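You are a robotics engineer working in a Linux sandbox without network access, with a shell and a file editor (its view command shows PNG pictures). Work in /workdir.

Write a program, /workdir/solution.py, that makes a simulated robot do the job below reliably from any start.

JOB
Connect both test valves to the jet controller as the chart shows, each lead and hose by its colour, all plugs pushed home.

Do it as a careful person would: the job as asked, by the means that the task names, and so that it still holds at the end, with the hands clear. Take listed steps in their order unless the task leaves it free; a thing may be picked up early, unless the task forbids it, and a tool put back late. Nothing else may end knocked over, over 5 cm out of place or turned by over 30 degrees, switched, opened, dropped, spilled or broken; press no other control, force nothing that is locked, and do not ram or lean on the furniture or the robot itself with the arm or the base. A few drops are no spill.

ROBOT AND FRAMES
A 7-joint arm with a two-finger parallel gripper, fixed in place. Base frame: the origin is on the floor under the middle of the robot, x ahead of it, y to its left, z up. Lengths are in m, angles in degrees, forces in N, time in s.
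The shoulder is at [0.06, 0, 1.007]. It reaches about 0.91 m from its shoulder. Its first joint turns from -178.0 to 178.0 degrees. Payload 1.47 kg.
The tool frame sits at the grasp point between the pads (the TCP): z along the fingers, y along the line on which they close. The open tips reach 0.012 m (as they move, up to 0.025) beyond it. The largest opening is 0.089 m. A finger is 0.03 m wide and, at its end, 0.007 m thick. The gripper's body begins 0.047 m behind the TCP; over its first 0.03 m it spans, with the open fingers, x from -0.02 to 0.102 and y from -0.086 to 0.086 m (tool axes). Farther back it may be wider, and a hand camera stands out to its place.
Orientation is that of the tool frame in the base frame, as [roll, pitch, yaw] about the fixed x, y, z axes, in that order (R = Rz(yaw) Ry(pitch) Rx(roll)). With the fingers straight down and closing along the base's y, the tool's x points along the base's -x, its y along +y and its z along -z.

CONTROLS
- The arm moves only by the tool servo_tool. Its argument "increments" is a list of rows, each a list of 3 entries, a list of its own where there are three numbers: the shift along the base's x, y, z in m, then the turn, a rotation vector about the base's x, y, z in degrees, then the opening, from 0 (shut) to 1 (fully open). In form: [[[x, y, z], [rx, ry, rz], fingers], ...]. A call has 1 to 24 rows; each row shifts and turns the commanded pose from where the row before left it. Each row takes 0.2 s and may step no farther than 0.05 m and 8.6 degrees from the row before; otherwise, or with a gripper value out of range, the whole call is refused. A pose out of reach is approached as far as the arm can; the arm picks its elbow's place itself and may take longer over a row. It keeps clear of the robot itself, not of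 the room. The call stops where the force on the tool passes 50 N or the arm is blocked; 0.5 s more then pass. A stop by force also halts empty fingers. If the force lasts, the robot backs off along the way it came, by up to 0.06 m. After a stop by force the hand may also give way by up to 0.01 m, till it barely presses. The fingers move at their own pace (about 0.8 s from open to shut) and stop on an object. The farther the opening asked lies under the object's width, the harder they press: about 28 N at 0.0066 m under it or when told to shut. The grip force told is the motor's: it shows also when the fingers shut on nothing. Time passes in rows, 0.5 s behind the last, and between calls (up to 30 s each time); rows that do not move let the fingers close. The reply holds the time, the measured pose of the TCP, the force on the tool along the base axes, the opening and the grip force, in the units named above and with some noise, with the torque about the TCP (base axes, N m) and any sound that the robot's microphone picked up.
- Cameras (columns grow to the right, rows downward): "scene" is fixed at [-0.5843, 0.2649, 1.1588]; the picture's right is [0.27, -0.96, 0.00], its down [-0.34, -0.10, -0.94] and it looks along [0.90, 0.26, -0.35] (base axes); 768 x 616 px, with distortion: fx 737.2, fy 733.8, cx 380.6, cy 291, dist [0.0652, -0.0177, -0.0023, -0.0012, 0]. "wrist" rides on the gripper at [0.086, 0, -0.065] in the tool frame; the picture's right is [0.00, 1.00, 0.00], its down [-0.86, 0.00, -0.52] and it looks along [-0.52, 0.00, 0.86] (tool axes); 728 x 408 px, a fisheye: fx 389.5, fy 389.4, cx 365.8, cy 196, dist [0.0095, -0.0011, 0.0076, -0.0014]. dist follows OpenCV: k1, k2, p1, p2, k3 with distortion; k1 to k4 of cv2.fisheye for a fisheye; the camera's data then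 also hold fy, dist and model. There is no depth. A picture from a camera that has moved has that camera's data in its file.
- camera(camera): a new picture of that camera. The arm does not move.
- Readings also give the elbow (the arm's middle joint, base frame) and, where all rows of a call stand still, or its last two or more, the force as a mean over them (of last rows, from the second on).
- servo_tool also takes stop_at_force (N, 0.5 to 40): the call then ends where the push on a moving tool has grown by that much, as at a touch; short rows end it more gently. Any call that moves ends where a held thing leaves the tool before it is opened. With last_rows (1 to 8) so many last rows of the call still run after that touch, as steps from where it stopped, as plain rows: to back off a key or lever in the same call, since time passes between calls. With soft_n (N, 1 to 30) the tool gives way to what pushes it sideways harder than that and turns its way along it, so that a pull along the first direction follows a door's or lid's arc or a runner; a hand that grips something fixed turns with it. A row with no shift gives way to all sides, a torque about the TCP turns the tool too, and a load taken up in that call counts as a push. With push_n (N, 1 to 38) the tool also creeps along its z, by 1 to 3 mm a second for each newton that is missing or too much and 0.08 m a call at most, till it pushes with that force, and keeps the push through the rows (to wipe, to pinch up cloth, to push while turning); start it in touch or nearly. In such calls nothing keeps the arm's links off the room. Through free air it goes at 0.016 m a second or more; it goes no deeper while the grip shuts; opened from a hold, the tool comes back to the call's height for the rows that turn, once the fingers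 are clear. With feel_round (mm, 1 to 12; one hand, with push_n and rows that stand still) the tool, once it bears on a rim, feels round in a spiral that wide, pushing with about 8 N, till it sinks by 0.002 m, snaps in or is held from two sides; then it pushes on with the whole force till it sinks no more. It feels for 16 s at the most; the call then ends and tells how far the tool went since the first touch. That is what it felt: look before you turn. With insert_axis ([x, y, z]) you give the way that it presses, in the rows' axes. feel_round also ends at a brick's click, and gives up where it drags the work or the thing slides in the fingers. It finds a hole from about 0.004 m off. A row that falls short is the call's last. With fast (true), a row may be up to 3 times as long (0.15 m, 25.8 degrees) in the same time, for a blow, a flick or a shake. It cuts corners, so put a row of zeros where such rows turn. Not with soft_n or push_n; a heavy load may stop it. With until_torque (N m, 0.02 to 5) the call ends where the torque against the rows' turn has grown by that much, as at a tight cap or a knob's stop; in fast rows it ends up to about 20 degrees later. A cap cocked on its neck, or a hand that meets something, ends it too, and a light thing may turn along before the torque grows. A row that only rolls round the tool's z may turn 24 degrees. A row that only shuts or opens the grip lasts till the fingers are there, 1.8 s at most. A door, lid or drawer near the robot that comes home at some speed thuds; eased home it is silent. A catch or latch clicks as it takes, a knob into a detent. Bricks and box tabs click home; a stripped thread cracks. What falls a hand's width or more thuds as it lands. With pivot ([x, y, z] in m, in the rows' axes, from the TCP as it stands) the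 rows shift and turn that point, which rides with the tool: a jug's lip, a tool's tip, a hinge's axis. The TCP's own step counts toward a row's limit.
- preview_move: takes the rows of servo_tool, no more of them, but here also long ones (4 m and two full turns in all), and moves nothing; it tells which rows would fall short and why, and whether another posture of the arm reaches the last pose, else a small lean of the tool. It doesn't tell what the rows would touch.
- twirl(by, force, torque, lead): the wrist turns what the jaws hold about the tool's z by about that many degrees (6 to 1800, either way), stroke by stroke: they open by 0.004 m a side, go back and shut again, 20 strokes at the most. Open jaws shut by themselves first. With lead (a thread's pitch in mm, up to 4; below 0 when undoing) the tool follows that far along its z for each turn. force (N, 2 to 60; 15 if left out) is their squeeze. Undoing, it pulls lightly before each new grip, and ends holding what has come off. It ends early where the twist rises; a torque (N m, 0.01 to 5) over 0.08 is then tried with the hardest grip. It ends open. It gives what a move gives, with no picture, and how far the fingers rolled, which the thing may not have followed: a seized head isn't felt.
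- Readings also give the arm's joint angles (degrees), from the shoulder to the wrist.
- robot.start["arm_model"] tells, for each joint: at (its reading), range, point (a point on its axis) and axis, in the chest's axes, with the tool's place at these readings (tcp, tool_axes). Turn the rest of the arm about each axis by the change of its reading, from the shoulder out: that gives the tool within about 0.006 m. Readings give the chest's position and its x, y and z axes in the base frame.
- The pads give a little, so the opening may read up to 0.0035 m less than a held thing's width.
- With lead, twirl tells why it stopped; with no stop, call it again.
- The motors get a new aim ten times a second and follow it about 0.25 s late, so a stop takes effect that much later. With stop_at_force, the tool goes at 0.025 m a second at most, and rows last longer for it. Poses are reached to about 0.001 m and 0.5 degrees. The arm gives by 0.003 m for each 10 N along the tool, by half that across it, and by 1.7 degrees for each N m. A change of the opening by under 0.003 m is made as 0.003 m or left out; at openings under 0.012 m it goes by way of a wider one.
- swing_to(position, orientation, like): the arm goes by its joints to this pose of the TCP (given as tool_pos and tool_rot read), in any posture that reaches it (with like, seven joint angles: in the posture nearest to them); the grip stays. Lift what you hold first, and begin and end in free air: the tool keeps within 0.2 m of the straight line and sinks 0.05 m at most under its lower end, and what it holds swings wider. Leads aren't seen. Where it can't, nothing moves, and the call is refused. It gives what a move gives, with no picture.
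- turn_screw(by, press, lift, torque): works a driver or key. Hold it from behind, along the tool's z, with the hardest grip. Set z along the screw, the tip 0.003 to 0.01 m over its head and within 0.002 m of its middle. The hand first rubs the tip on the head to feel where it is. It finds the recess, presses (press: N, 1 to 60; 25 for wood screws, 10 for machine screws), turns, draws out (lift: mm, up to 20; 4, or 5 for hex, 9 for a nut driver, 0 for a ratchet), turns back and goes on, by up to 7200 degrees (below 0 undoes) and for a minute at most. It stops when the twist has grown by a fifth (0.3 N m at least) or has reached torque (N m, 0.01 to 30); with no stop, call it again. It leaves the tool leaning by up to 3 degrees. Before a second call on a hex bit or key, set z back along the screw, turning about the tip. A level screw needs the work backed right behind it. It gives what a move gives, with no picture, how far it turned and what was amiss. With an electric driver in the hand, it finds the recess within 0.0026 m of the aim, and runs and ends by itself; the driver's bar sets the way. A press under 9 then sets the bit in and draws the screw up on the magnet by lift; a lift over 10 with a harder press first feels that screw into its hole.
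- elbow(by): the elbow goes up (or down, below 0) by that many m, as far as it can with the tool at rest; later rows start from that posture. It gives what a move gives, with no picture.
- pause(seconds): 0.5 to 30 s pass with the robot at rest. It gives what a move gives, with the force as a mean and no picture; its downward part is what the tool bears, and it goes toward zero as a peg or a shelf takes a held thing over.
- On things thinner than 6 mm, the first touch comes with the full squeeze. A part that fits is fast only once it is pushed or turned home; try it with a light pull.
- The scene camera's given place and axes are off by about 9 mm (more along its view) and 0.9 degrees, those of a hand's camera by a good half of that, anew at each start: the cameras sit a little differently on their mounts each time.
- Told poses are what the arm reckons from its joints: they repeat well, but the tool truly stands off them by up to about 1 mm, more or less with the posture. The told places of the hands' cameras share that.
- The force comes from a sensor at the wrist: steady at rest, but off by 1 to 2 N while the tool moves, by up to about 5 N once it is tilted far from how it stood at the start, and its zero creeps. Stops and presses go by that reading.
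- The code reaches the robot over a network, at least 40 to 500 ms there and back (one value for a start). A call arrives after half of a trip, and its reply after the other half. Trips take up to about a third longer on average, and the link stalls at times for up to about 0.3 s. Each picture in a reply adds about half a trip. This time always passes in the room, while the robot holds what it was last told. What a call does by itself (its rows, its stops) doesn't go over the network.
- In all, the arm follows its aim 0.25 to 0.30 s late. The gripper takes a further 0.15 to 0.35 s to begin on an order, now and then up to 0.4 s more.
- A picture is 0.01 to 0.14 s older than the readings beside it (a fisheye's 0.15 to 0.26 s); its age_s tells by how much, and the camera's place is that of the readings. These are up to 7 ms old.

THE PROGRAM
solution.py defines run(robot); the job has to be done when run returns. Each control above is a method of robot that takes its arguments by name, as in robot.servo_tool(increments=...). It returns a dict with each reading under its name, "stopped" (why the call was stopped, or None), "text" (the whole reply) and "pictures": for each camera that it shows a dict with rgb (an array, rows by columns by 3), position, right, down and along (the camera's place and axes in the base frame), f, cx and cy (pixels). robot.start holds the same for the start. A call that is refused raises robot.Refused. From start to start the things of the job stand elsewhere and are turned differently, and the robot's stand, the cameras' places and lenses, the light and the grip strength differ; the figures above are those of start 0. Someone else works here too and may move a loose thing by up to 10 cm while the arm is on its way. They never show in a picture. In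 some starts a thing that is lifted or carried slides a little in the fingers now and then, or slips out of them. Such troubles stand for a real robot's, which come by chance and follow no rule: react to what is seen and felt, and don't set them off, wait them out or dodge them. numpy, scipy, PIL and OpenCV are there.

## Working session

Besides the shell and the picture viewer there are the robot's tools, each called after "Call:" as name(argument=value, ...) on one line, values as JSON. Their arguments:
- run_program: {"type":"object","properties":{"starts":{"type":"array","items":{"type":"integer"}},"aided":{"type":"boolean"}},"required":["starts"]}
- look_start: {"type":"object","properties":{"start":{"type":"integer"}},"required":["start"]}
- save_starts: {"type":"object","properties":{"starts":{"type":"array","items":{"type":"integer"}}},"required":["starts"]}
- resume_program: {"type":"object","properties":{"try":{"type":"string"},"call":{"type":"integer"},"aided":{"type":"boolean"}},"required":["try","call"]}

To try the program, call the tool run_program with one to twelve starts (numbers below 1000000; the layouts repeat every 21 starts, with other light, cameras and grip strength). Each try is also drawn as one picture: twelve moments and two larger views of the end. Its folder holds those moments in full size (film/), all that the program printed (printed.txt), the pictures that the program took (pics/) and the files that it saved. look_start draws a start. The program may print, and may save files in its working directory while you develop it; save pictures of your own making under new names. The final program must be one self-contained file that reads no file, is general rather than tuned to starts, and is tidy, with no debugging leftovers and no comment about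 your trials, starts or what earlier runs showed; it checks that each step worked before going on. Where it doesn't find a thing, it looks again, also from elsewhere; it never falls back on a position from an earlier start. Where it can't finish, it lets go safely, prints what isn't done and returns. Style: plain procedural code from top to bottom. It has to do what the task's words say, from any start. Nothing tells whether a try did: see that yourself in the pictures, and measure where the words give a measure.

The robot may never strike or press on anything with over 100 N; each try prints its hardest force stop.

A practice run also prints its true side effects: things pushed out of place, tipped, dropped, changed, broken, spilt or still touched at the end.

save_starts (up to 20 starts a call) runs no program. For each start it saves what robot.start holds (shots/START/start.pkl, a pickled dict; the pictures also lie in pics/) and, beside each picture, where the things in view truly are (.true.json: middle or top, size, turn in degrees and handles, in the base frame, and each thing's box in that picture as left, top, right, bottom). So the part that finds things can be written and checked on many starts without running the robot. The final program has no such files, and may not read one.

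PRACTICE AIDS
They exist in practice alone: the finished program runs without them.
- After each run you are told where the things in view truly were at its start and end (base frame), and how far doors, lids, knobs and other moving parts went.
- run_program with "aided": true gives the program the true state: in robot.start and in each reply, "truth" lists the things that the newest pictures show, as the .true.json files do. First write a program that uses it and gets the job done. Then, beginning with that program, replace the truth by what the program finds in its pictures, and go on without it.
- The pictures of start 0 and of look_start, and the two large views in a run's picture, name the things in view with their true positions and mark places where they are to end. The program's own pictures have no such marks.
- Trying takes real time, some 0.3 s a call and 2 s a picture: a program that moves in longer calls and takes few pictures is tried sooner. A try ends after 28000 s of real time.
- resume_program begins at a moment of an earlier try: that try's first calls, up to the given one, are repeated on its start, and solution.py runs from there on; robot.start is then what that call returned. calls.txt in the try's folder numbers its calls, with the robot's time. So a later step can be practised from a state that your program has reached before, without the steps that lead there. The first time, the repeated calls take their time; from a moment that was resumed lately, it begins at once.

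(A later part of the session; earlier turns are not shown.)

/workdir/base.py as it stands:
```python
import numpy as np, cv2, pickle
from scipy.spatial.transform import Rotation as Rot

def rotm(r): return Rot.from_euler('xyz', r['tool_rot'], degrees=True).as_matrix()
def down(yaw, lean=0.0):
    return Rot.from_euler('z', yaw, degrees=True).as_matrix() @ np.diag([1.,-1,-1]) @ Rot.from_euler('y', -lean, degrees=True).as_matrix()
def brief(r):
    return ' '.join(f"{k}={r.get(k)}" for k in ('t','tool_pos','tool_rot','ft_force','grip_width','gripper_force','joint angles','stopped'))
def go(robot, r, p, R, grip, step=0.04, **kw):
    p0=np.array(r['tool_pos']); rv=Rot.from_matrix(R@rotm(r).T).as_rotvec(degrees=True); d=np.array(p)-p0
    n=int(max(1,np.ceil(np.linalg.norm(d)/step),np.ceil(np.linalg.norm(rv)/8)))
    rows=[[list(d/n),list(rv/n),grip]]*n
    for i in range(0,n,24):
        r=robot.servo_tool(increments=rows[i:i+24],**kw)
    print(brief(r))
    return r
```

```bash
cd /workdir/runs/003_start0; ls . pics film; head -c 6000 printed.txt; cat calls.txt | head -20
```

```text
.:
calls.txt
film
film.png
log.pkl
pics
printed.txt
solution.py

film:
00_0s.png
01_6s.png
02_12s.png
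03_14s.png
04_19s.png
05_20s.png
06_20s.png
07_24s.png
08_30s.png
09_30s.png
10_36s.png
11_38s.png

pics:
000_scene.json
000_scene.png
000_wrist.json
000_wrist.png
002_wrist.json
002_wrist.png
005_wrist.json
005_wrist.png
007_wrist.json
007_wrist.png
009_wrist.json
009_wrist.png
012_wrist.json
012_wrist.png
014_wrist.json
014_wrist.png
015_scene.json
015_scene.png
018_wrist.json
018_wrist.png
021_wrist.json
021_wrist.png
022_scene.json
022_scene.png
024_wrist.json
024_wrist.png
025_scene.json
025_scene.png
027_wrist.json
027_wrist.png
029_wrist.json
029_wrist.png
033_scene.json
033_scene.png
t=3.0 tool_pos=[0.2998, 0.4201, 1.0504] tool_rot=[180.0, 0.2, 90.1] ft_force=[0.1, -0.5, 0.1] grip_width=0.0889 gripper_force=0.0 joint angles=[44.8, 1.0, 15.6, 102.1, -0.4, 77.1, -29.5] stopped=None
dict_keys(['stopped', 'text', 't', 'tool_pos', 'tool_rot', 'ft_force', 'wrist_torque', 'grip_width', 'gripper_force', 'joint angles', 'elbow', "joints allow a turn about the tool's z of", 'chest position', 'chest axes', 'truth', 'pictures']) []
t: 3.0
tool_pos: [0.2998, 0.4201, 1.0504]
tool_rot: [180.0, 0.2, 90.1]
ft_force: [0.1, -0.5, 0.1]
wrist_torque: [0.06, 0.02, 0.0]
grip_width: 0.0889
gripper_force: 0.0
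joint angles: [44.8, 1.0, 15.6, 102.1, -0.4, 77.1, -29.5]
elbow: [0.09, 0.049, 1.2991]
joints allow a turn about the tool's z of: [200.0, -140.0]
chest position: [0.0, -0.0, 1.0069]
chest axes: [[1.0, 0.0, 0.0], [0.0, 1.0, 0.0], [0.0, 0.0, 1.0]]
dict_keys(['stopped', 'text', 'taken', 'truth', 'pictures'])
taken
t=6.1 tool_pos=[0.3004, 0.4201, 1.0502] tool_rot=[-180.0, -0.3, -0.1] ft_force=[-0.2, -0.3, 0.2] grip_width=0.0889 gripper_force=0.1 joint angles=[44.4, 0.8, 16.1, 102.4, -0.5, 76.7, 60.6] stopped=None
t=9.2 tool_pos=[0.3005, 0.4206, 1.0497] tool_rot=[-179.9, 0.1, -90.1] ft_force=[0.0, -0.1, -0.1] grip_width=0.0889 gripper_force=0.0 joint angles=[43.9, 0.8, 16.5, 102.4, -0.3, 76.6, 150.5] stopped=None
t=10.7 tool_pos=[0.2494, 0.4494, 0.9196] tool_rot=[-179.9, 0.1, -89.9] ft_force=[-0.1, -0.6, 0.3] grip_width=0.0889 gripper_force=0.0 joint angles=[47.6, 6.5, 20.2, 117.7, -2.8, 56.1, 159.2] stopped=None
t=11.9 tool_pos=[0.2509, 0.481, 0.8708] tool_rot=[179.8, 19.9, -89.8] ft_force=[-0.2, 0.0, 0.2] grip_width=0.0889 gripper_force=0.2 joint angles=[44.8, 7.6, 22.3, 132.3, 13.4, 23.1, 144.7] stopped=None
t=13.4 tool_pos=[0.2498, 0.5491, 0.8299] tool_rot=[-179.9, 0.0, -90.2] ft_force=[-0.4, -0.5, -0.2] grip_width=0.0889 gripper_force=0.1 joint angles=[60.6, 30.4, 12.0, 99.6, -7.9, 50.7, 166.3] stopped=None
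t=14.6 tool_pos=[0.2493, 0.4994, 0.8498] tool_rot=[-179.8, 0.3, -90.1] ft_force=[-0.2, -0.3, 0.0] grip_width=0.0889 gripper_force=0.0 joint angles=[57.7, 20.3, 12.5, 111.6, -5.8, 48.4, 163.4] stopped=None
t=16.1 tool_pos=[0.4201, 0.5209, 0.8304] tool_rot=[179.6, -0.1, -89.8] ft_force=[0.0, -0.1, 0.2] grip_width=0.0889 gripper_force=0.0 joint angles=[49.5, 40.3, 7.8, 82.6, -5.6, 57.8, 148.3] stopped=None
t=19.4 tool_pos=[0.0804, 0.5196, 0.83] tool_rot=[-179.8, 0.0, -90.0] ft_force=[0.1, -0.4, 0.0] grip_width=0.0889 gripper_force=0.0 joint angles=[95.5, 19.8, -8.1, 115.6, 3.6, 44.9, 175.4] stopped=None
t=23.4 tool_pos=[0.0668, 0.5196, 0.7999] tool_rot=[-179.9, -0.2, 0.0] ft_force=[-0.2, -0.3, 0.1] grip_width=0.0262 gripper_force=0.0 joint angles=[81.9, 23.0, 7.8, 116.7, -4.9, 40.5, 92.8] stopped=None
t=24.9 tool_pos=[0.0667, 0.5195, 0.7999] tool_rot=[-179.9, -0.2, 0.0] ft_force=[-0.1, -0.3, 0.1] grip_width=0.0144 gripper_force=0.0 joint angles=[81.9, 23.0, 7.8, 116.7, -4.9, 40.5, 92.8] stopped=None
t=26.4 tool_pos=[0.0675, 0.5207, 0.8008] tool_rot=[-180.0, 0.3, 0.0] ft_force=[-0.2, -0.3, -0.2] grip_width=0.0 gripper_force=20.0 joint angles=[81.4, 23.2, 8.0, 116.2, -4.3, 40.9, 92.1] stopped=None
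t=27.5 tool_pos=[0.0667, 0.4592, 0.7749] tool_rot=[179.9, 0.2, -0.1] ft_force=[0.0, 0.0, 0.2] grip_width=0.0 gripper_force=19.9 joint angles=[80.5, 17.4, 8.4, 130.8, -4.3, 32.2, 92.2] stopped=None
t=29.6 tool_pos=[0.0671, 0.4612, 0.764] tool_rot=[179.8, -0.3, 0.0] ft_force=[-0.2, 0.0, 0.3] grip_width=0.0 gripper_force=19.7 joint angles=[81.2, 19.3, 7.8, 130.4, -5.6, 30.8, 93.4] stopped=stopped in row 8: the force on the tool changed by as much as was asked; the commanded pose now lies on the row's line, as far along as the tool got
t: 29.6
tool_pos: [0.0671, 0.4612, 0.764]
tool_rot: [179.8, -0.3, 0.0]
ft_force: [-0.2, 0.0, 0.3]
wrist_torque: [0.03, -0.02, 0.0]
grip_width: 0.0
gripper_force: 19.7
joint angles: [81.2, 19.3, 7.8, 130.4, -5.6, 30.8, 93.4]
elbow: [0.0749, 0.145, 1.2659]
joints allow a turn about the tool's z of: [100.0, -310.0]
chest position: [0.0, -0.0, 1.0069]
chest axes: [[1.0, 0.0, 0.0], [0.0, 1.0, 0.0], [0.0, 0.0, 1.0]]
stopped in row 8: the force on the tool changed by as much as was asked; the commanded pose now lies on the row's line, as far along as the tool got
t=31.1 tool_pos=[0.0665, 0.4592, 0.7746] tool_rot=[-179.8, 0.3, 0.0] ft_force=[0.0, -0.5, 0.1] grip_width=0.0141 gripper_force=0.0 joint angles=[80.4, 17.3, 8.5, 131.1, -4.2, 31.7, 92.1] stopped=None
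t=33.0 tool_pos=[0.0677, 0.46, 0.7649] tool_rot=[180.0, 0.2, 0.0] ft_force=[-0.3, -0.2, 0.0] grip_width=0.0141 gripper_force=0.0 joint angles=[80.5, 18.9, 8.2, 130.8, -4.9, 30.6, 92.5] stopped=stopped in row 7: the force on the tool changed by as much as was asked; the commanded pose now lies on the row's line, as far along as the tool got
t: 33.0
tool_pos: [0.0677, 0.46, 0.7649]
tool_rot: [180.0, 0.2, 0.0]
ft_force: [-0.3, -0.2, 0.0]
wrist_torque: [0.04, -0.05, 0.0]
grip_width: 0.0141
gripper_force: 0.0
joint angles: [80.5, 18.9, 8.2, 130.8, -4.9, 30.6, 92.5]
elbow: [0.076, 0.1429, 1.267]
joints allow a turn about the tool's z of: [100.0, -310.0]
chest position: [0.0, -0.0, 1.0069]
chest axes: [[1.0, 0.0, 0.0], [0.0, 1.0, 0.0], [0.0, 0.0, 1.0]]
stopped in row 7: the force on the tool changed by as much as was asked; the commanded pose now lies on the row's line, as far along as the tool got
t=34.4 tool_pos=[0.0667, 0.4598, 0.7749] tool_rot=[-179.9, -0.3, 0.0] ft_force=[0.0, -0.2, 0.1] grip_width=0.0308 gripper_force=0.2 joint angles=[80.8, 17.4, 8.2, 130.9, -5.2, 31.9, 93.1] stopped=None
t=36.4 tool_pos=[0.0666, 0.4603, 0.7645] tool_rot=[-179.9, -0.3, 0.0] ft_force=[0.0, -0.1, 0.7] grip_width=0.0308 gripper_force=0.0 joint angles=[81.0, 18.9, 8.0, 130.9, -5.7, 30.4, 93.5] stopped=stopped in row 8: the force on the tool changed by as much as was asked; the commanded pose now lies on the row's line, as far along as the tool got
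t: 36.4
tool_pos: [0.0666, 0.4603, 0.7645]
tool_rot: [-179.9, -0.3, 0.0]
ft_force: [0.0, -0.1,1 3.0 s servo_tool
2 3.1 s camera
3 6.1 s servo_tool
4 6.2 s camera
5 9.2 s servo_tool
6 9.2 s camera
7 10.7 s servo_tool
8 10.7 s camera
9 11.9 s servo_tool
10 12.0 s camera
11 13.4 s servo_tool
12 13.4 s camera
13 13.5 s camera
14 14.6 s servo_tool
15 16.1 s servo_tool
16 16.2 s camera
17 19.4 s servo_tool
18 19.5 s camera
19 19.6 s camera
20 23.4 s servo_tool
```

View /workdir/runs/003_start0/film.png

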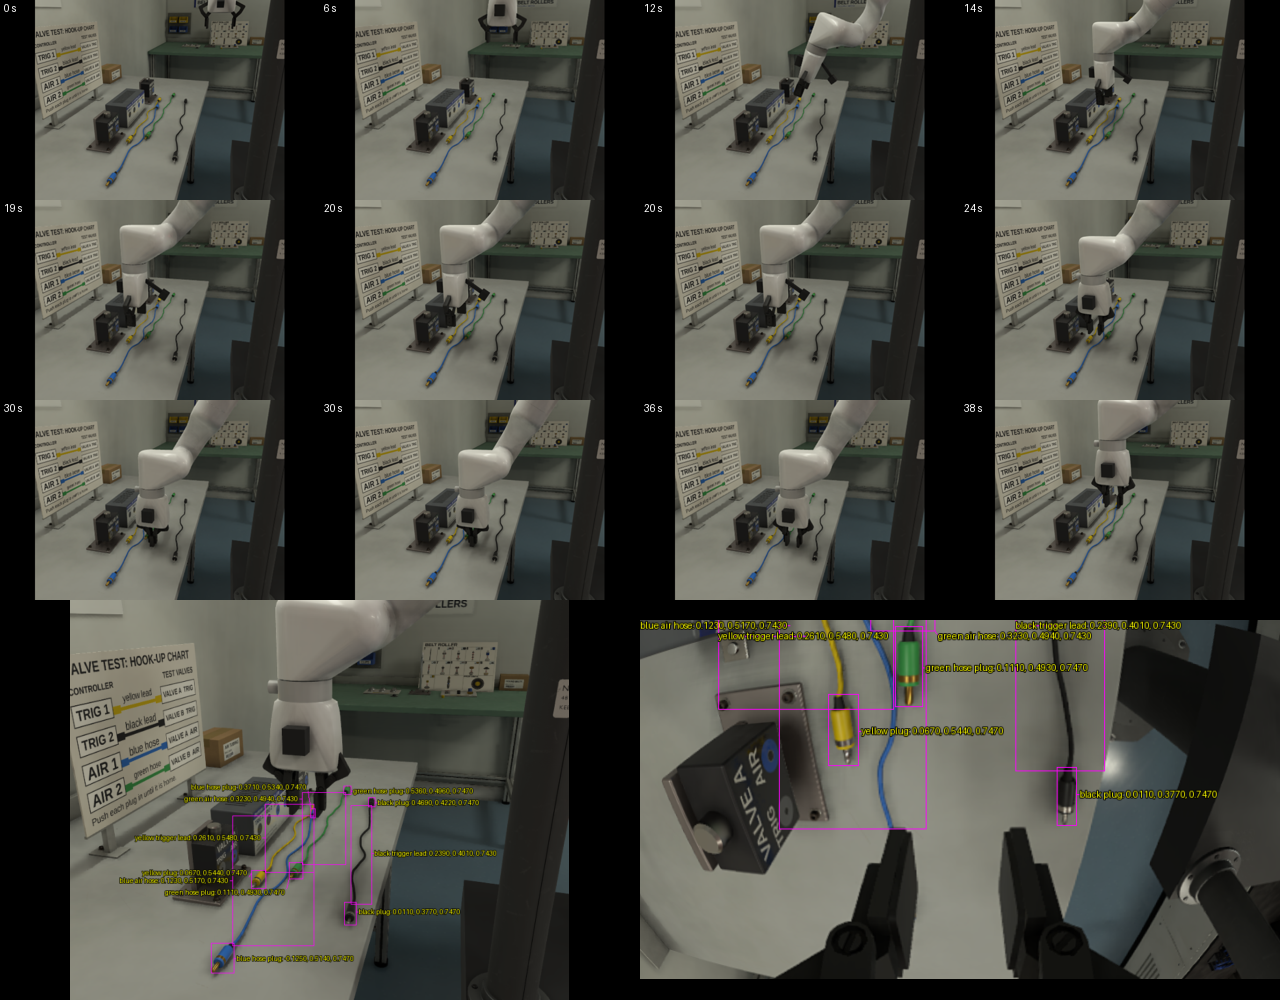

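```bash
cd /workdir; cat > mont.py <<'E'
import sys,cv2,numpy as np
def mont(files,out,cols=2,scale=1.0,rot=False):
    ims=[]
    for f in files:
        a=cv2.imread(f) if isinstance(f,str) else f
        if rot: a=a[::-1,::-1].copy()
        if scale!=1: a=cv2.resize(a,None,fx=scale,fy=scale,interpolation=cv2.INTER_AREA if scale<1 else cv2.INTER_CUBIC)
        if isinstance(f,str): cv2.putText(a,f.split('/')[-1][:9],(5,20),0,.6,(0,0,255),2)
        ims.append(a)
    h=max(a.shape[0] for a in ims); w=max(a.shape[1] for a in ims)
    rows=(len(ims)+cols-1)//cols
    o=np.zeros((rows*h,cols*w,3),np.uint8)
    for i,a in enumerate(ims): o[i//cols*h:i//cols*h+a.shape[0],i%cols*w:i%cols*w+a.shape[1]]=a
    cv2.imwrite(out,o)
if __name__=='__main__':
    mont(sys.argv[4:],sys.argv[1],int(sys.argv[2]),float(sys.argv[3]))
E
cd runs/003_start0/pics; python3 /workdir/mont.py /workdir/v/a.png 2 1 007_wrist.png 009_wrist.png 012_wrist.png 014_wrist.png 018_wrist.png 021_wrist.png 024_wrist.png 027_wrist.png
```

```text
(no output)
```

View /workdir/v/a.png

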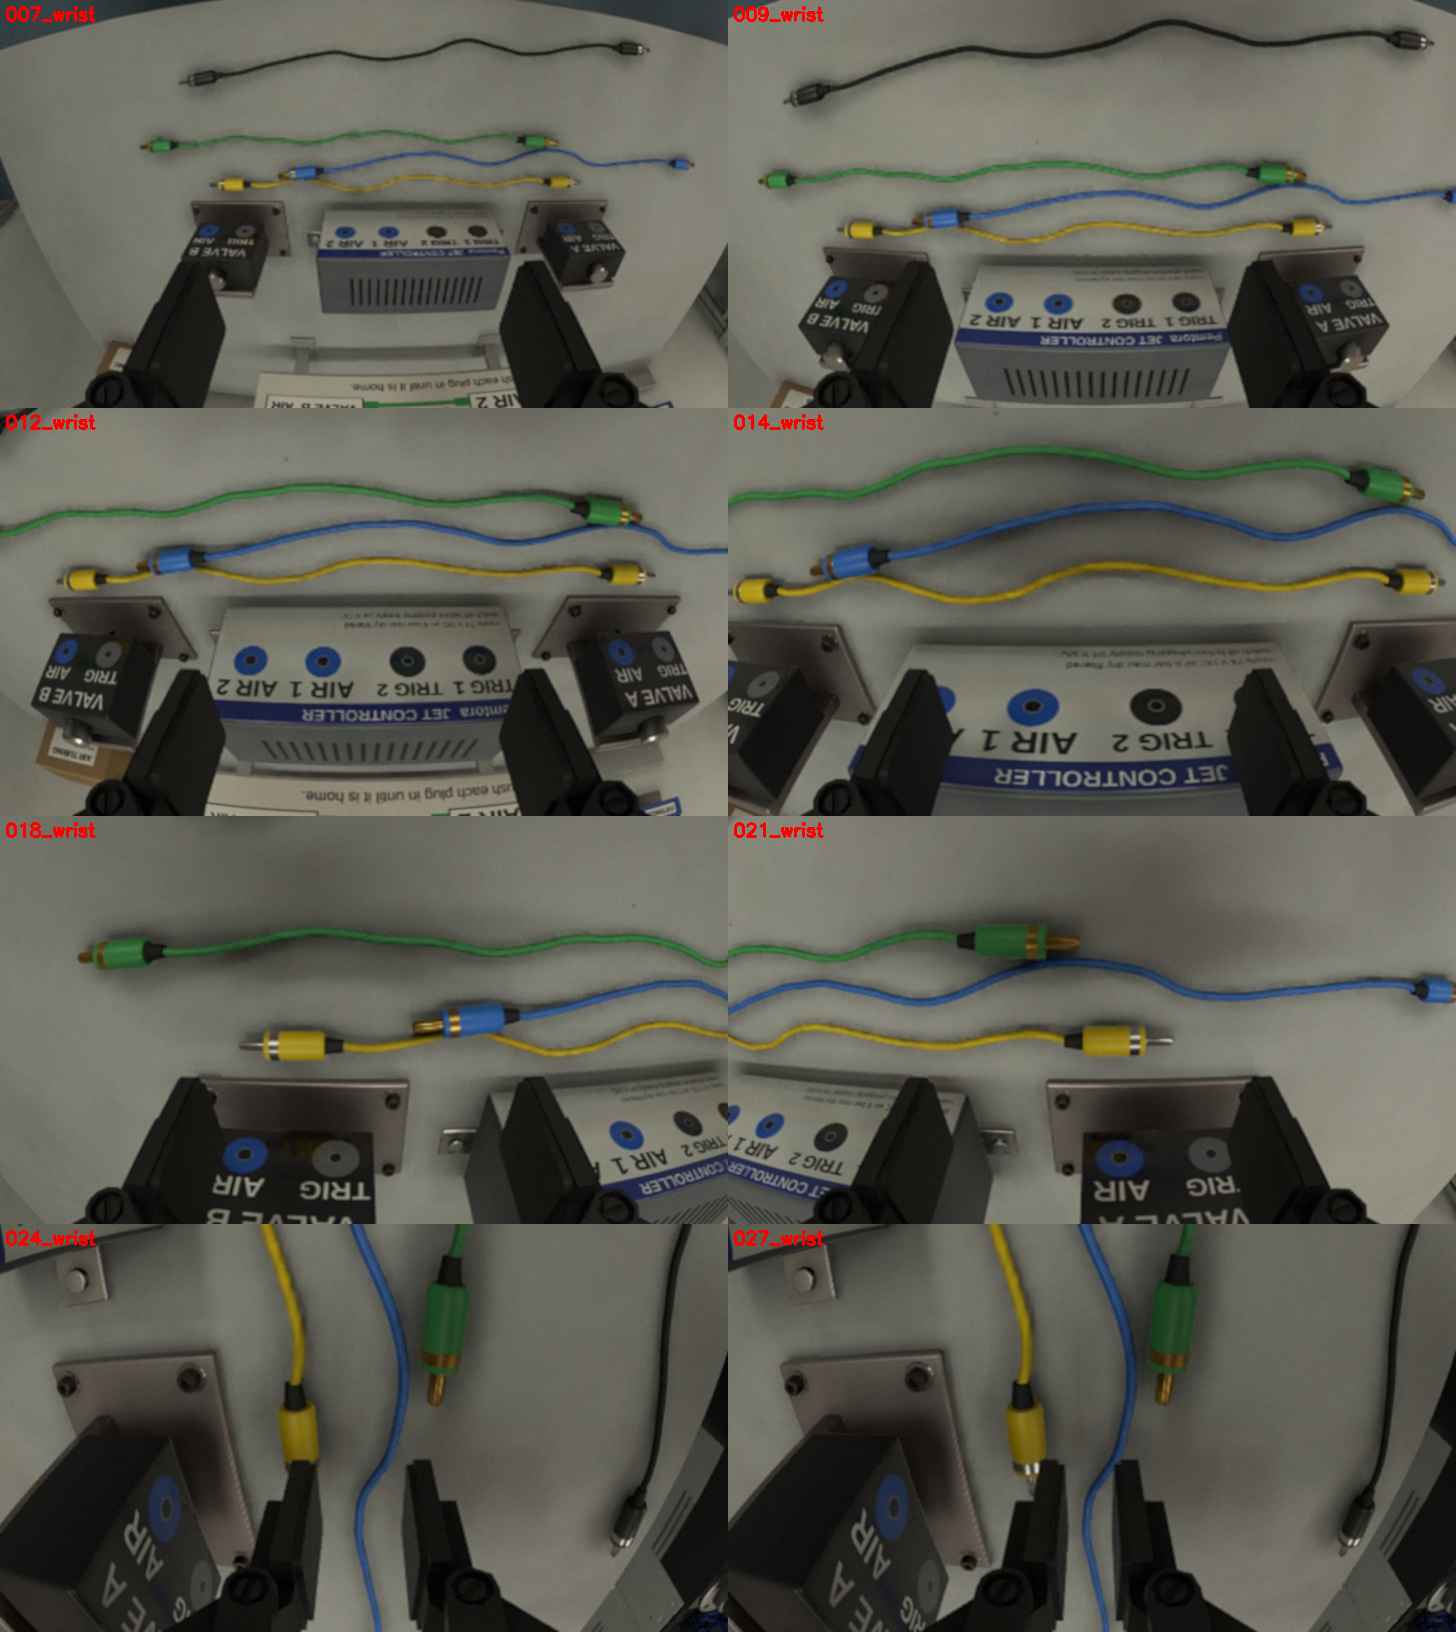

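```bash
cd /workdir; cat > cam.py <<'E'
import numpy as np, cv2, json
def load(path):
    d=json.load(open(path+'.json')); d['rgb']=cv2.imread(path+'.png')[...,::-1].copy()
    for k in ('position','right','down','along','dist'): d[k]=np.array(d[k],float)
    return d
def axes(p):
    R=np.column_stack([p['right'],p['down'],p['along']]); u,_,vt=np.linalg.svd(R); return u@vt
def project(p,X,R=None,C=None):
    R=axes(p) if R is None else R; C=p['position'] if C is None else C
    q=(np.asarray(X,float)-C)@R
    if p['model']=='fisheye':
        r=np.hypot(q[...,0],q[...,1])+1e-12; t=np.arctan2(r,q[...,2]); k=p['dist']; t2=t*t
        s=t*(1+t2*(k[0]+t2*(k[1]+t2*(k[2]+t2*k[3]))))/r
        return np.stack([p['f']*q[...,0]*s+p['cx'],p['fy']*q[...,1]*s+p['cy']],-1)
    x=q[...,0]/q[...,2]; y=q[...,1]/q[...,2]; k=p['dist']; r2=x*x+y*y; s=1+r2*(k[0]+r2*(k[1]+r2*k[4]))
    return np.stack([p['f']*(x*s+2*k[2]*x*y+k[3]*(r2+2*x*x))+p['cx'],p['fy']*(y*s+k[2]*(r2+2*y*y)+2*k[3]*x*y)+p['cy']],-1)
def ray(p,uv,R=None):
    R=axes(p) if R is None else R
    uv=np.asarray(uv,float); x=(uv[...,0]-p['cx'])/p['f']; y=(uv[...,1]-p['cy'])/p['fy']; k=p['dist']
    if p['model']=='fisheye':
        td=np.hypot(x,y)+1e-12; t=td.copy()
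        for _ in range(6): t2=t*t; t=td/(1+t2*(k[0]+t2*(k[1]+t2*(k[2]+t2*k[3]))))
        d=np.stack([x/td*np.sin(t),y/td*np.sin(t),np.cos(t)],-1)
    else:
        u=cv2.undistortPoints(np.stack([x,y],-1).reshape(-1,1,2),np.eye(3),k).reshape(uv.shape)
        d=np.concatenate([u,np.ones(uv.shape[:-1]+(1,))],-1); d/=np.linalg.norm(d,axis=-1,keepdims=True)
    return d@R.T
def tri(Cs,ds):
    A=sum(np.eye(3)-np.outer(d,d) for d in ds); b=sum((np.eye(3)-np.outer(d,d))@c for c,d in zip(Cs,ds)); return np.linalg.solve(A,b)
E
cat > t1.py <<'E'
from cam import *
from scipy.optimize import least_squares
from scipy.spatial.transform import Rotation as Rot
P={k:load(f'runs/003_start0/pics/{k:03d}_wrist') for k in (7,9,12,14,18,21,24)}
O={'BA':{7:(208,230),9:(108,288),12:(66,243),18:(243,338)},'BT':{7:(244,231),9:(147,292),12:(108,245),14:(36,278),18:(335,341)},
'A2':{7:(345,232),9:(271,302),12:(250,252),21:(3,299)},'A1':{7:(389,232),9:(330,304),12:(322,253),14:(305,298),18:(626,319),21:(41,309)},
'T2':{7:(437,232),9:(398,304),12:(407,253),14:(428,298),18:(688,307),21:(102,320)},'T1':{7:(478,231),9:(457,302),12:(479,252)},
'AA':{7:(567,229),9:(582,293),12:(624,243),14:(700,274),21:(391,341),24:(165,283)},'AT':{7:(598,228),9:(618,289),12:(661,241),21:(483,338),24:(203,362)}}
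ks=list(O)
def res(x):
    out=[]
    for i,k in enumerate(ks):
        for v,uv in O[k].items():
            p=P[v]; R=axes(p); out+=list(project(p,x[6+3*i:9+3*i],R@Rot.from_rotvec(x[3:6]).as_matrix(),p['position']+R@x[:3])-uv)
    return np.r_[out,x[:3]/.005*.5,x[3:6]/.01*.5]
x0=np.r_[np.zeros(6),np.concatenate([tri([P[v]['position'] for v in O[k]],[ray(P[v],uv) for v,uv in O[k].items()]) for k in ks])]
s=least_squares(res,x0,loss='soft_l1'); print(s.x[:3]*1000,np.degrees(s.x[3:6]),np.std(s.fun))
for i,k in enumerate(ks): print(k,np.round(s.x[6+3*i:9+3*i],4),np.round(x0[6+3*i:9+3*i],4))
E
python3 t1.py; cd runs/003_start0/pics;  python3 - <<'E'
import cv2,numpy as np
a=cv2.imread('014_wrist.png')[260:340,250:480]; b=cv2.imread('021_wrist.png')[90:260,220:460];c=cv2.imread('021_wrist.png')[305:385,340:520]
import sys; sys.path.insert(0,'/workdir'); from mont import mont
up=lambda a,s:cv2.resize(a,None,fx=s,fy=s,interpolation=cv2.INTER_CUBIC)
mont([np.vstack([up(a,3.2)[:,:720],up(c,4)]),up(b,3),cv2.imread('029_wrist.png'),cv2.imread('025_scene.png')],'/workdir/v/a.png')
E
```

```text
[ 1.00973547  4.66022057 -2.14921121] [-0.19723246  0.08272509  0.0114241 ] 0.8973670409124468
BA [0.4786 0.5878 0.7844] [0.4793 0.5839 0.7795]
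BT [0.4336 0.5876 0.7842] [0.435  0.584  0.7794]
A2 [0.3218 0.5873 0.7841] [0.3229 0.5834 0.7796]
A1 [0.2751 0.5851 0.7859] [0.2765 0.5813 0.7814]
T2 [0.2233 0.5842 0.7865] [0.2247 0.581  0.7816]
T1 [0.1777 0.5838 0.787 ] [0.1797 0.5793 0.7829]
AA [0.0673 0.5832 0.7872] [0.0678 0.5815 0.7812]
AT [0.0235 0.5832 0.787 ] [0.0223 0.5849 0.7782]
```

View /workdir/v/a.png

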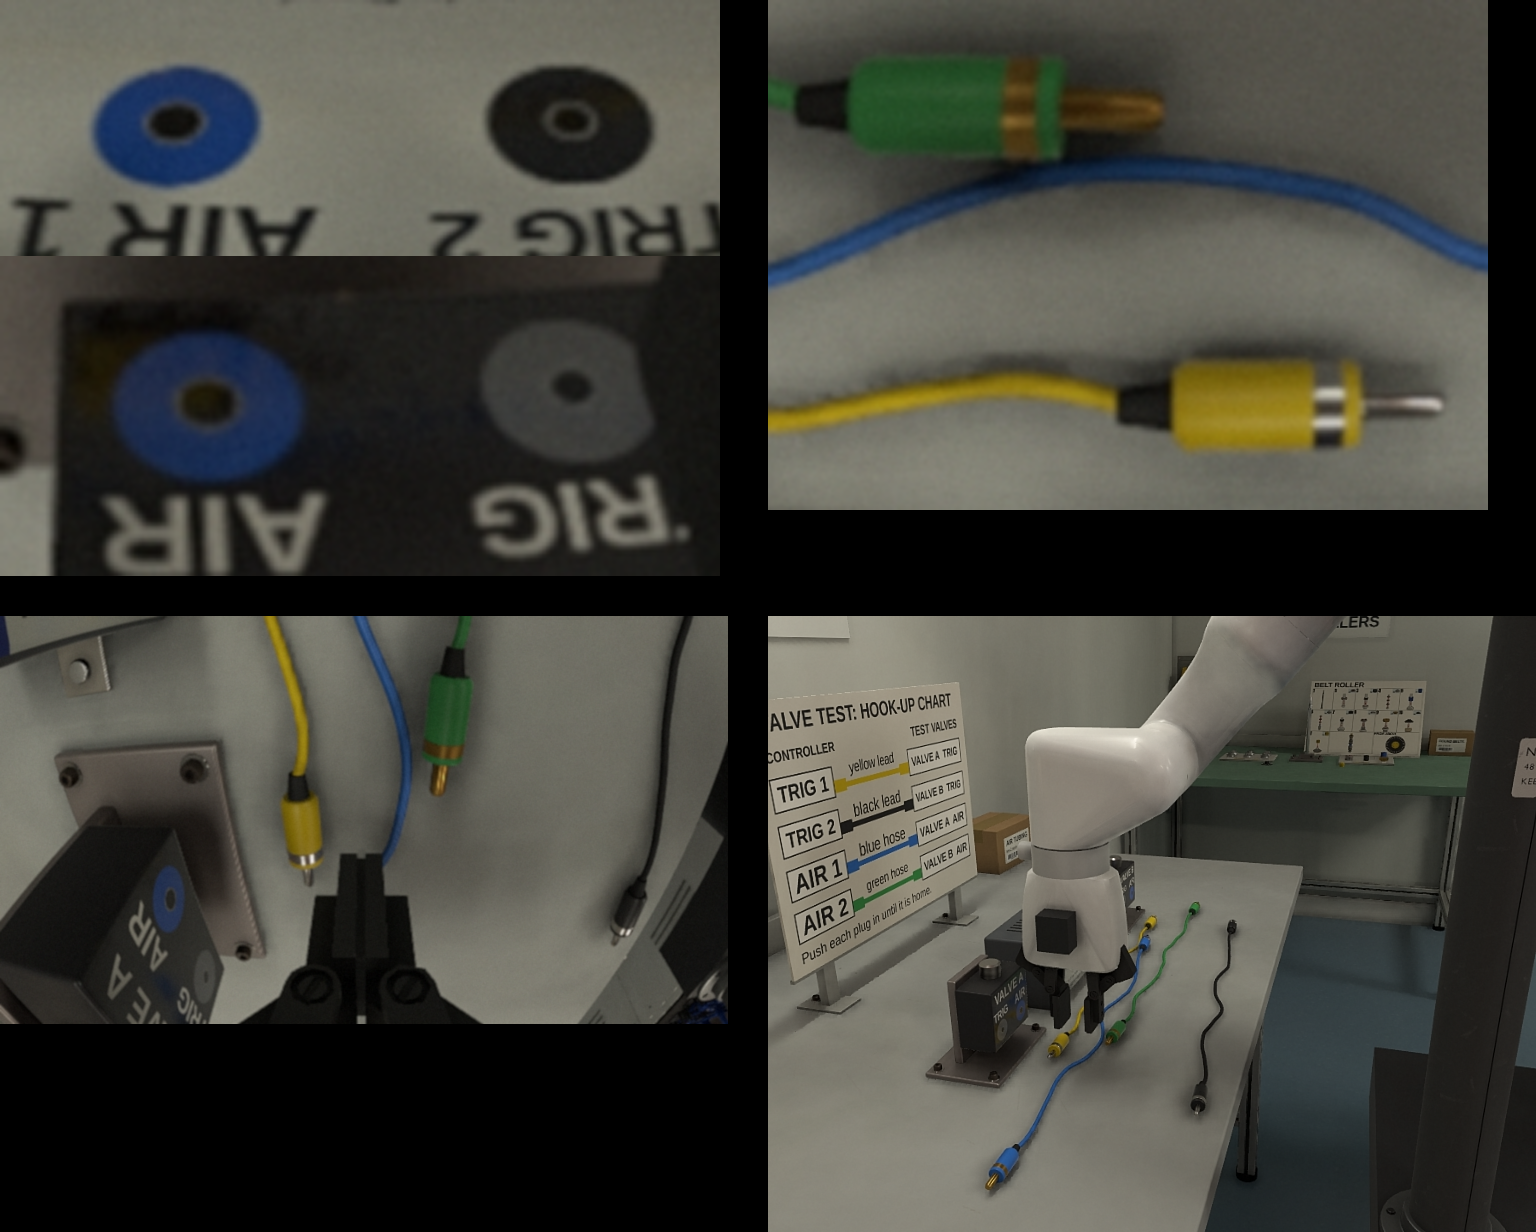

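```bash
cd /workdir; cat base.py > solution.py; cat >> solution.py <<'E'
def run(robot):
    r=robot.start
    def pic(n='wrist'):
        q=robot.camera(camera=n); return q
    r=go(robot,r,[0.27,0.38,1.13],down(90),1)
    r=go(robot,r,[0.27,0.38,1.13],down(0),1)
    r=go(robot,r,[0.27,0.38,1.13],down(-90),1); robot.pause(seconds=0.5); pic()
    r=go(robot,r,[0.38,0.45,0.96],down(-90,10),1); pic()
    r=go(robot,r,[0.15,0.45,0.96],down(-90,10),1); pic()
E
cat > kin.py <<'E'
import numpy as np, pickle
from scipy.spatial.transform import Rotation as Rot
s=pickle.load(open('shots/0/start.pkl','rb')); M=s['arm_model']; CH=np.array(s['chest position'])
def fk(q):
    R=np.eye(3); t=np.zeros(3); ax=[];pt=[]
    for a,p,d in zip(np.array(M['axis']),np.array(M['point']),np.radians(np.array(q)-M['at'])):
        ax.append(R@a); pt.append(R@p+t+CH)
        Q=Rot.from_rotvec(a/np.linalg.norm(a)*d).as_matrix(); t=t+R@(p-Q@p); R=R@Q
    return R@M['tcp']+t+CH, R@np.array(M['tool_axes']).T, np.array(ax), np.array(pt)
def ik(q,p,R,j3=None):
    q=np.array(q,float)
    for it in range(100):
        x,Q,ax,pt=fk(q); e=np.r_[p-x,Rot.from_matrix(R@Q.T).as_rotvec()*.3]
        J=np.vstack([np.cross(ax,x-pt).T,ax.T*.3])
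        if j3 is not None: J=np.vstack([J,[0,0,.1,0,0,0,0]]); e=np.r_[e,np.radians(j3-q[2])*.1]
        dq=J.T@np.linalg.solve(J@J.T+1e-4*np.eye(len(e)),e); dq*=min(1,.2/np.abs(dq).max()); q+=np.degrees(dq)
        if np.abs(e).max()<1e-5: break
    return q,np.abs(e).max()
if __name__=='__main__':
    from base import down
    print(fk([81.9, 23.0, 7.8, 116.7, -4.9, 40.5, 92.8])[0], fk([44.8, 7.6, 22.3, 132.3, 13.4, 23.1, 144.7])[0])
    for x,y in ((0.05,.56),(.2,.56),(.35,.56),(.48,.565),(.6,.52)):
        for roll in (0,15,25,35,45):
            R=Rot.from_euler('y',-roll,degrees=True).as_matrix()@down(-90)
            o=''
            for j3 in (0,-20,-40,-60,-80):
                q,e=ik([60,30,0,100,0,50,-170],np.array([x,y,.785])-R[:,2]*.018,R,j3); o+=f'| j4 {q[3]:.0f} j5 {q[4]:.0f} j6 {q[5]:.0f} j7 {q[6]:.0f} ' if e<1e-3 else '| --- '
            print(x,roll,o)
E
python3 kin.py
```

```text
[0.06584148 0.51956668 0.79974398] [0.25071478 0.48126559 0.87058756]
0.05 0 | j4 106 j5 -0 j6 45 j7 -179 | j4 106 j5 14 j6 46 j7 -188 | j4 105 j5 30 j6 50 j7 -198 | j4 103 j5 49 j6 59 j7 -209 | j4 101 j5 71 j6 77 j7 -218 
0.05 15 | j4 104 j5 -20 j6 49 j7 -160 | j4 105 j5 -6 j6 47 j7 -169 | j4 105 j5 11 j6 47 j7 -181 | j4 103 j5 35 j6 53 j7 -195 | j4 100 j5 61 j6 70 j7 -209 
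0.05 25 | j4 102 j5 -31 j6 55 j7 -150 | j4 102 j5 -18 j6 51 j7 -158 | j4 103 j5 -0 j6 49 j7 -169 | j4 102 j5 25 j6 53 j7 -186 | j4 99 j5 54 j6 67 j7 -202 
0.05 35 | j4 98 j5 -39 j6 62 j7 -142 | j4 99 j5 -26 j6 57 j7 -150 | j4 100 j5 -9 j6 53 j7 -160 | j4 100 j5 16 j6 54 j7 -177 | j4 97 j5 48 j6 66 j7 -195 
0.05 45 | j4 94 j5 -46 j6 70 j7 -136 | j4 95 j5 -33 j6 63 j7 -143 | j4 96 j5 -16 j6 58 j7 -153 | j4 96 j5 9 j6 57 j7 -169 | j4 94 j5 41 j6 67 j7 -188 
0.2 0 | j4 102 j5 -0 j6 47 j7 -194 | j4 101 j5 15 j6 48 j7 -204 | j4 100 j5 31 j6 52 j7 -214 | j4 98 j5 50 j6 62 j7 -224 | j4 96 j5 72 j6 79 j7 -232 
0.2 15 | j4 105 j5 -21 j6 44 j7 -174 | j4 105 j5 -6 j6 42 j7 -184 | j4 105 j5 13 j6 43 j7 -196 | j4 103 j5 38 j6 50 j7 -212 | j4 101 j5 64 j6 67 j7 -225 
0.2 25 | j4 105 j5 -35 j6 47 j7 -161 | j4 106 j5 -21 j6 43 j7 -169 | j4 107 j5 -2 j6 40 j7 -182 | j4 105 j5 27 j6 44 j7 -201 | j4 102 j5 59 j6 61 j7 -219 
0.2 35 | j4 104 j5 -47 j6 52 j7 -150 | j4 105 j5 -34 j6 46 j7 -157 | j4 106 j5 -16 j6 41 j7 -168 | j4 106 j5 16 j6 41 j7 -189 | j4 103 j5 54 j6 57 j7 -212 
0.2 45 | j4 102 j5 -56 j6 59 j7 -141 | j4 103 j5 -44 j6 52 j7 -147 | j4 105 j5 -27 j6 45 j7 -157 | j4 106 j5 5 j6 41 j7 -177 | j4 103 j5 49 j6 54 j7 -204 
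0.35 0 | j4 85 j5 -0 j6 53 j7 -207 | j4 85 j5 17 j6 55 j7 -217 | j4 84 j5 34 j6 60 j7 -226 | j4 82 j5 54 j6 69 j7 -235 | j4 80 j5 74 j6 83 j7 -240 
0.35 15 | j4 94 j5 -20 j6 44 j7 -189 | j4 95 j5 -2 j6 42 j7 -200 | j4 94 j5 19 j6 44 j7 -214 | j4 92 j5 44 j6 52 j7 -227 | j4 90 j5 68 j6 68 j7 -237 
0.35 25 | j4 97 j5 -36 j6 43 j7 -175 | j4 98 j5 -19 j6 38 j7 -185 | j4 99 j5 5 j6 36 j7 -200 | j4 97 j5 36 j6 43 j7 -219 | j4 94 j5 65 j6 59 j7 -232 
0.35 35 | j4 99 j5 -51 j6 45 j7 -160 | j4 100 j5 -36 j6 38 j7 -169 | j4 102 j5 -13 j6 33 j7 -183 | j4 101 j5 25 j6 35 j7 -207 | j4 97 j5 62 j6 51 j7 -227 
0.35 45 | j4 99 j5 -63 j6 50 j7 -148 | j4 100 j5 -50 j6 42 j7 -154 | j4 102 j5 -30 j6 34 j7 -165 | j4 103 j5 11 j6 30 j7 -192 | j4 99 j5 58 j6 46 j7 -219 
0.48 0 | j4 51 j5 -0 j6 68 j7 -217 | j4 51 j5 19 j6 70 j7 -224 | j4 49 j5 38 j6 74 j7 -230 | j4 48 j5 57 j6 80 j7 -235 | j4 47 j5 77 j6 89 j7 -237 
0.48 15 | j4 72 j5 -16 j6 50 j7 -203 | j4 72 j5 4 j6 49 j7 -214 | j4 71 j5 26 j6 52 j7 -224 | j4 69 j5 49 j6 60 j7 -234 | j4 68 j5 70 j6 71 j7 -239 
0.48 25 | j4 79 j5 -31 j6 44 j7 -190 | j4 80 j5 -11 j6 40 j7 -201 | j4 80 j5 15 j6 40 j7 -215 | j4 78 j5 43 j6 48 j7 -229 | j4 76 j5 68 j6 60 j7 -238 
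0.48 35 | j4 83 j5 -49 j6 42 j7 -174 | j4 85 j5 -29 j6 35 j7 -184 | j4 87 j5 -1 j6 32 j7 -200 | j4 85 j5 35 j6 37 j7 -221 | j4 82 j5 65 j6 51 j7 -234 
0.48 45 | j4 86 j5 -65 j6 44 j7 -159 | j4 87 j5 -48 j6 36 j7 -166 | j4 90 j5 -22 j6 28 j7 -180 | j4 90 j5 22 j6 28 j7 -208 | j4 86 j5 61 j6 42 j7 -227 
0.6 0 | --- | --- | --- | --- | --- 
0.6 15 | j4 52 j5 -13 j6 56 j7 -217 | j4 53 j5 8 j6 56 j7 -225 | j4 51 j5 30 j6 59 j7 -233 | j4 50 j5 51 j6 65 j7 -239 | j4 48 j5 72 j6 73 j7 -243 
0.6 25 | j4 67 j5 -27 j6 44 j7 -204 | j4 68 j5 -4 j6 41 j7 -215 | j4 67 j5 21 j6 43 j7 -228 | j4 65 j5 47 j6 50 j7 -238 | j4 63 j5 70 j6 60 j7 -244 
0.6 35 | j4 74 j5 -46 j6 38 j7 -187 | j4 76 j5 -23 j6 31 j7 -198 | j4 77 j5 9 j6 30 j7 -216 | j4 75 j5 42 j6 36 j7 -234 | j4 72 j5 69 j6 49 j7 -243 
0.6 45 | j4 78 j5 -66 j6 37 j7 -169 | j4 80 j5 -46 j6 28 j7 -176 | j4 83 j5 -15 j6 21 j7 -194 | j4 81 j5 34 j6 25 j7 -224 | j4 78 j5 68 j6 38 j7 -239 
```

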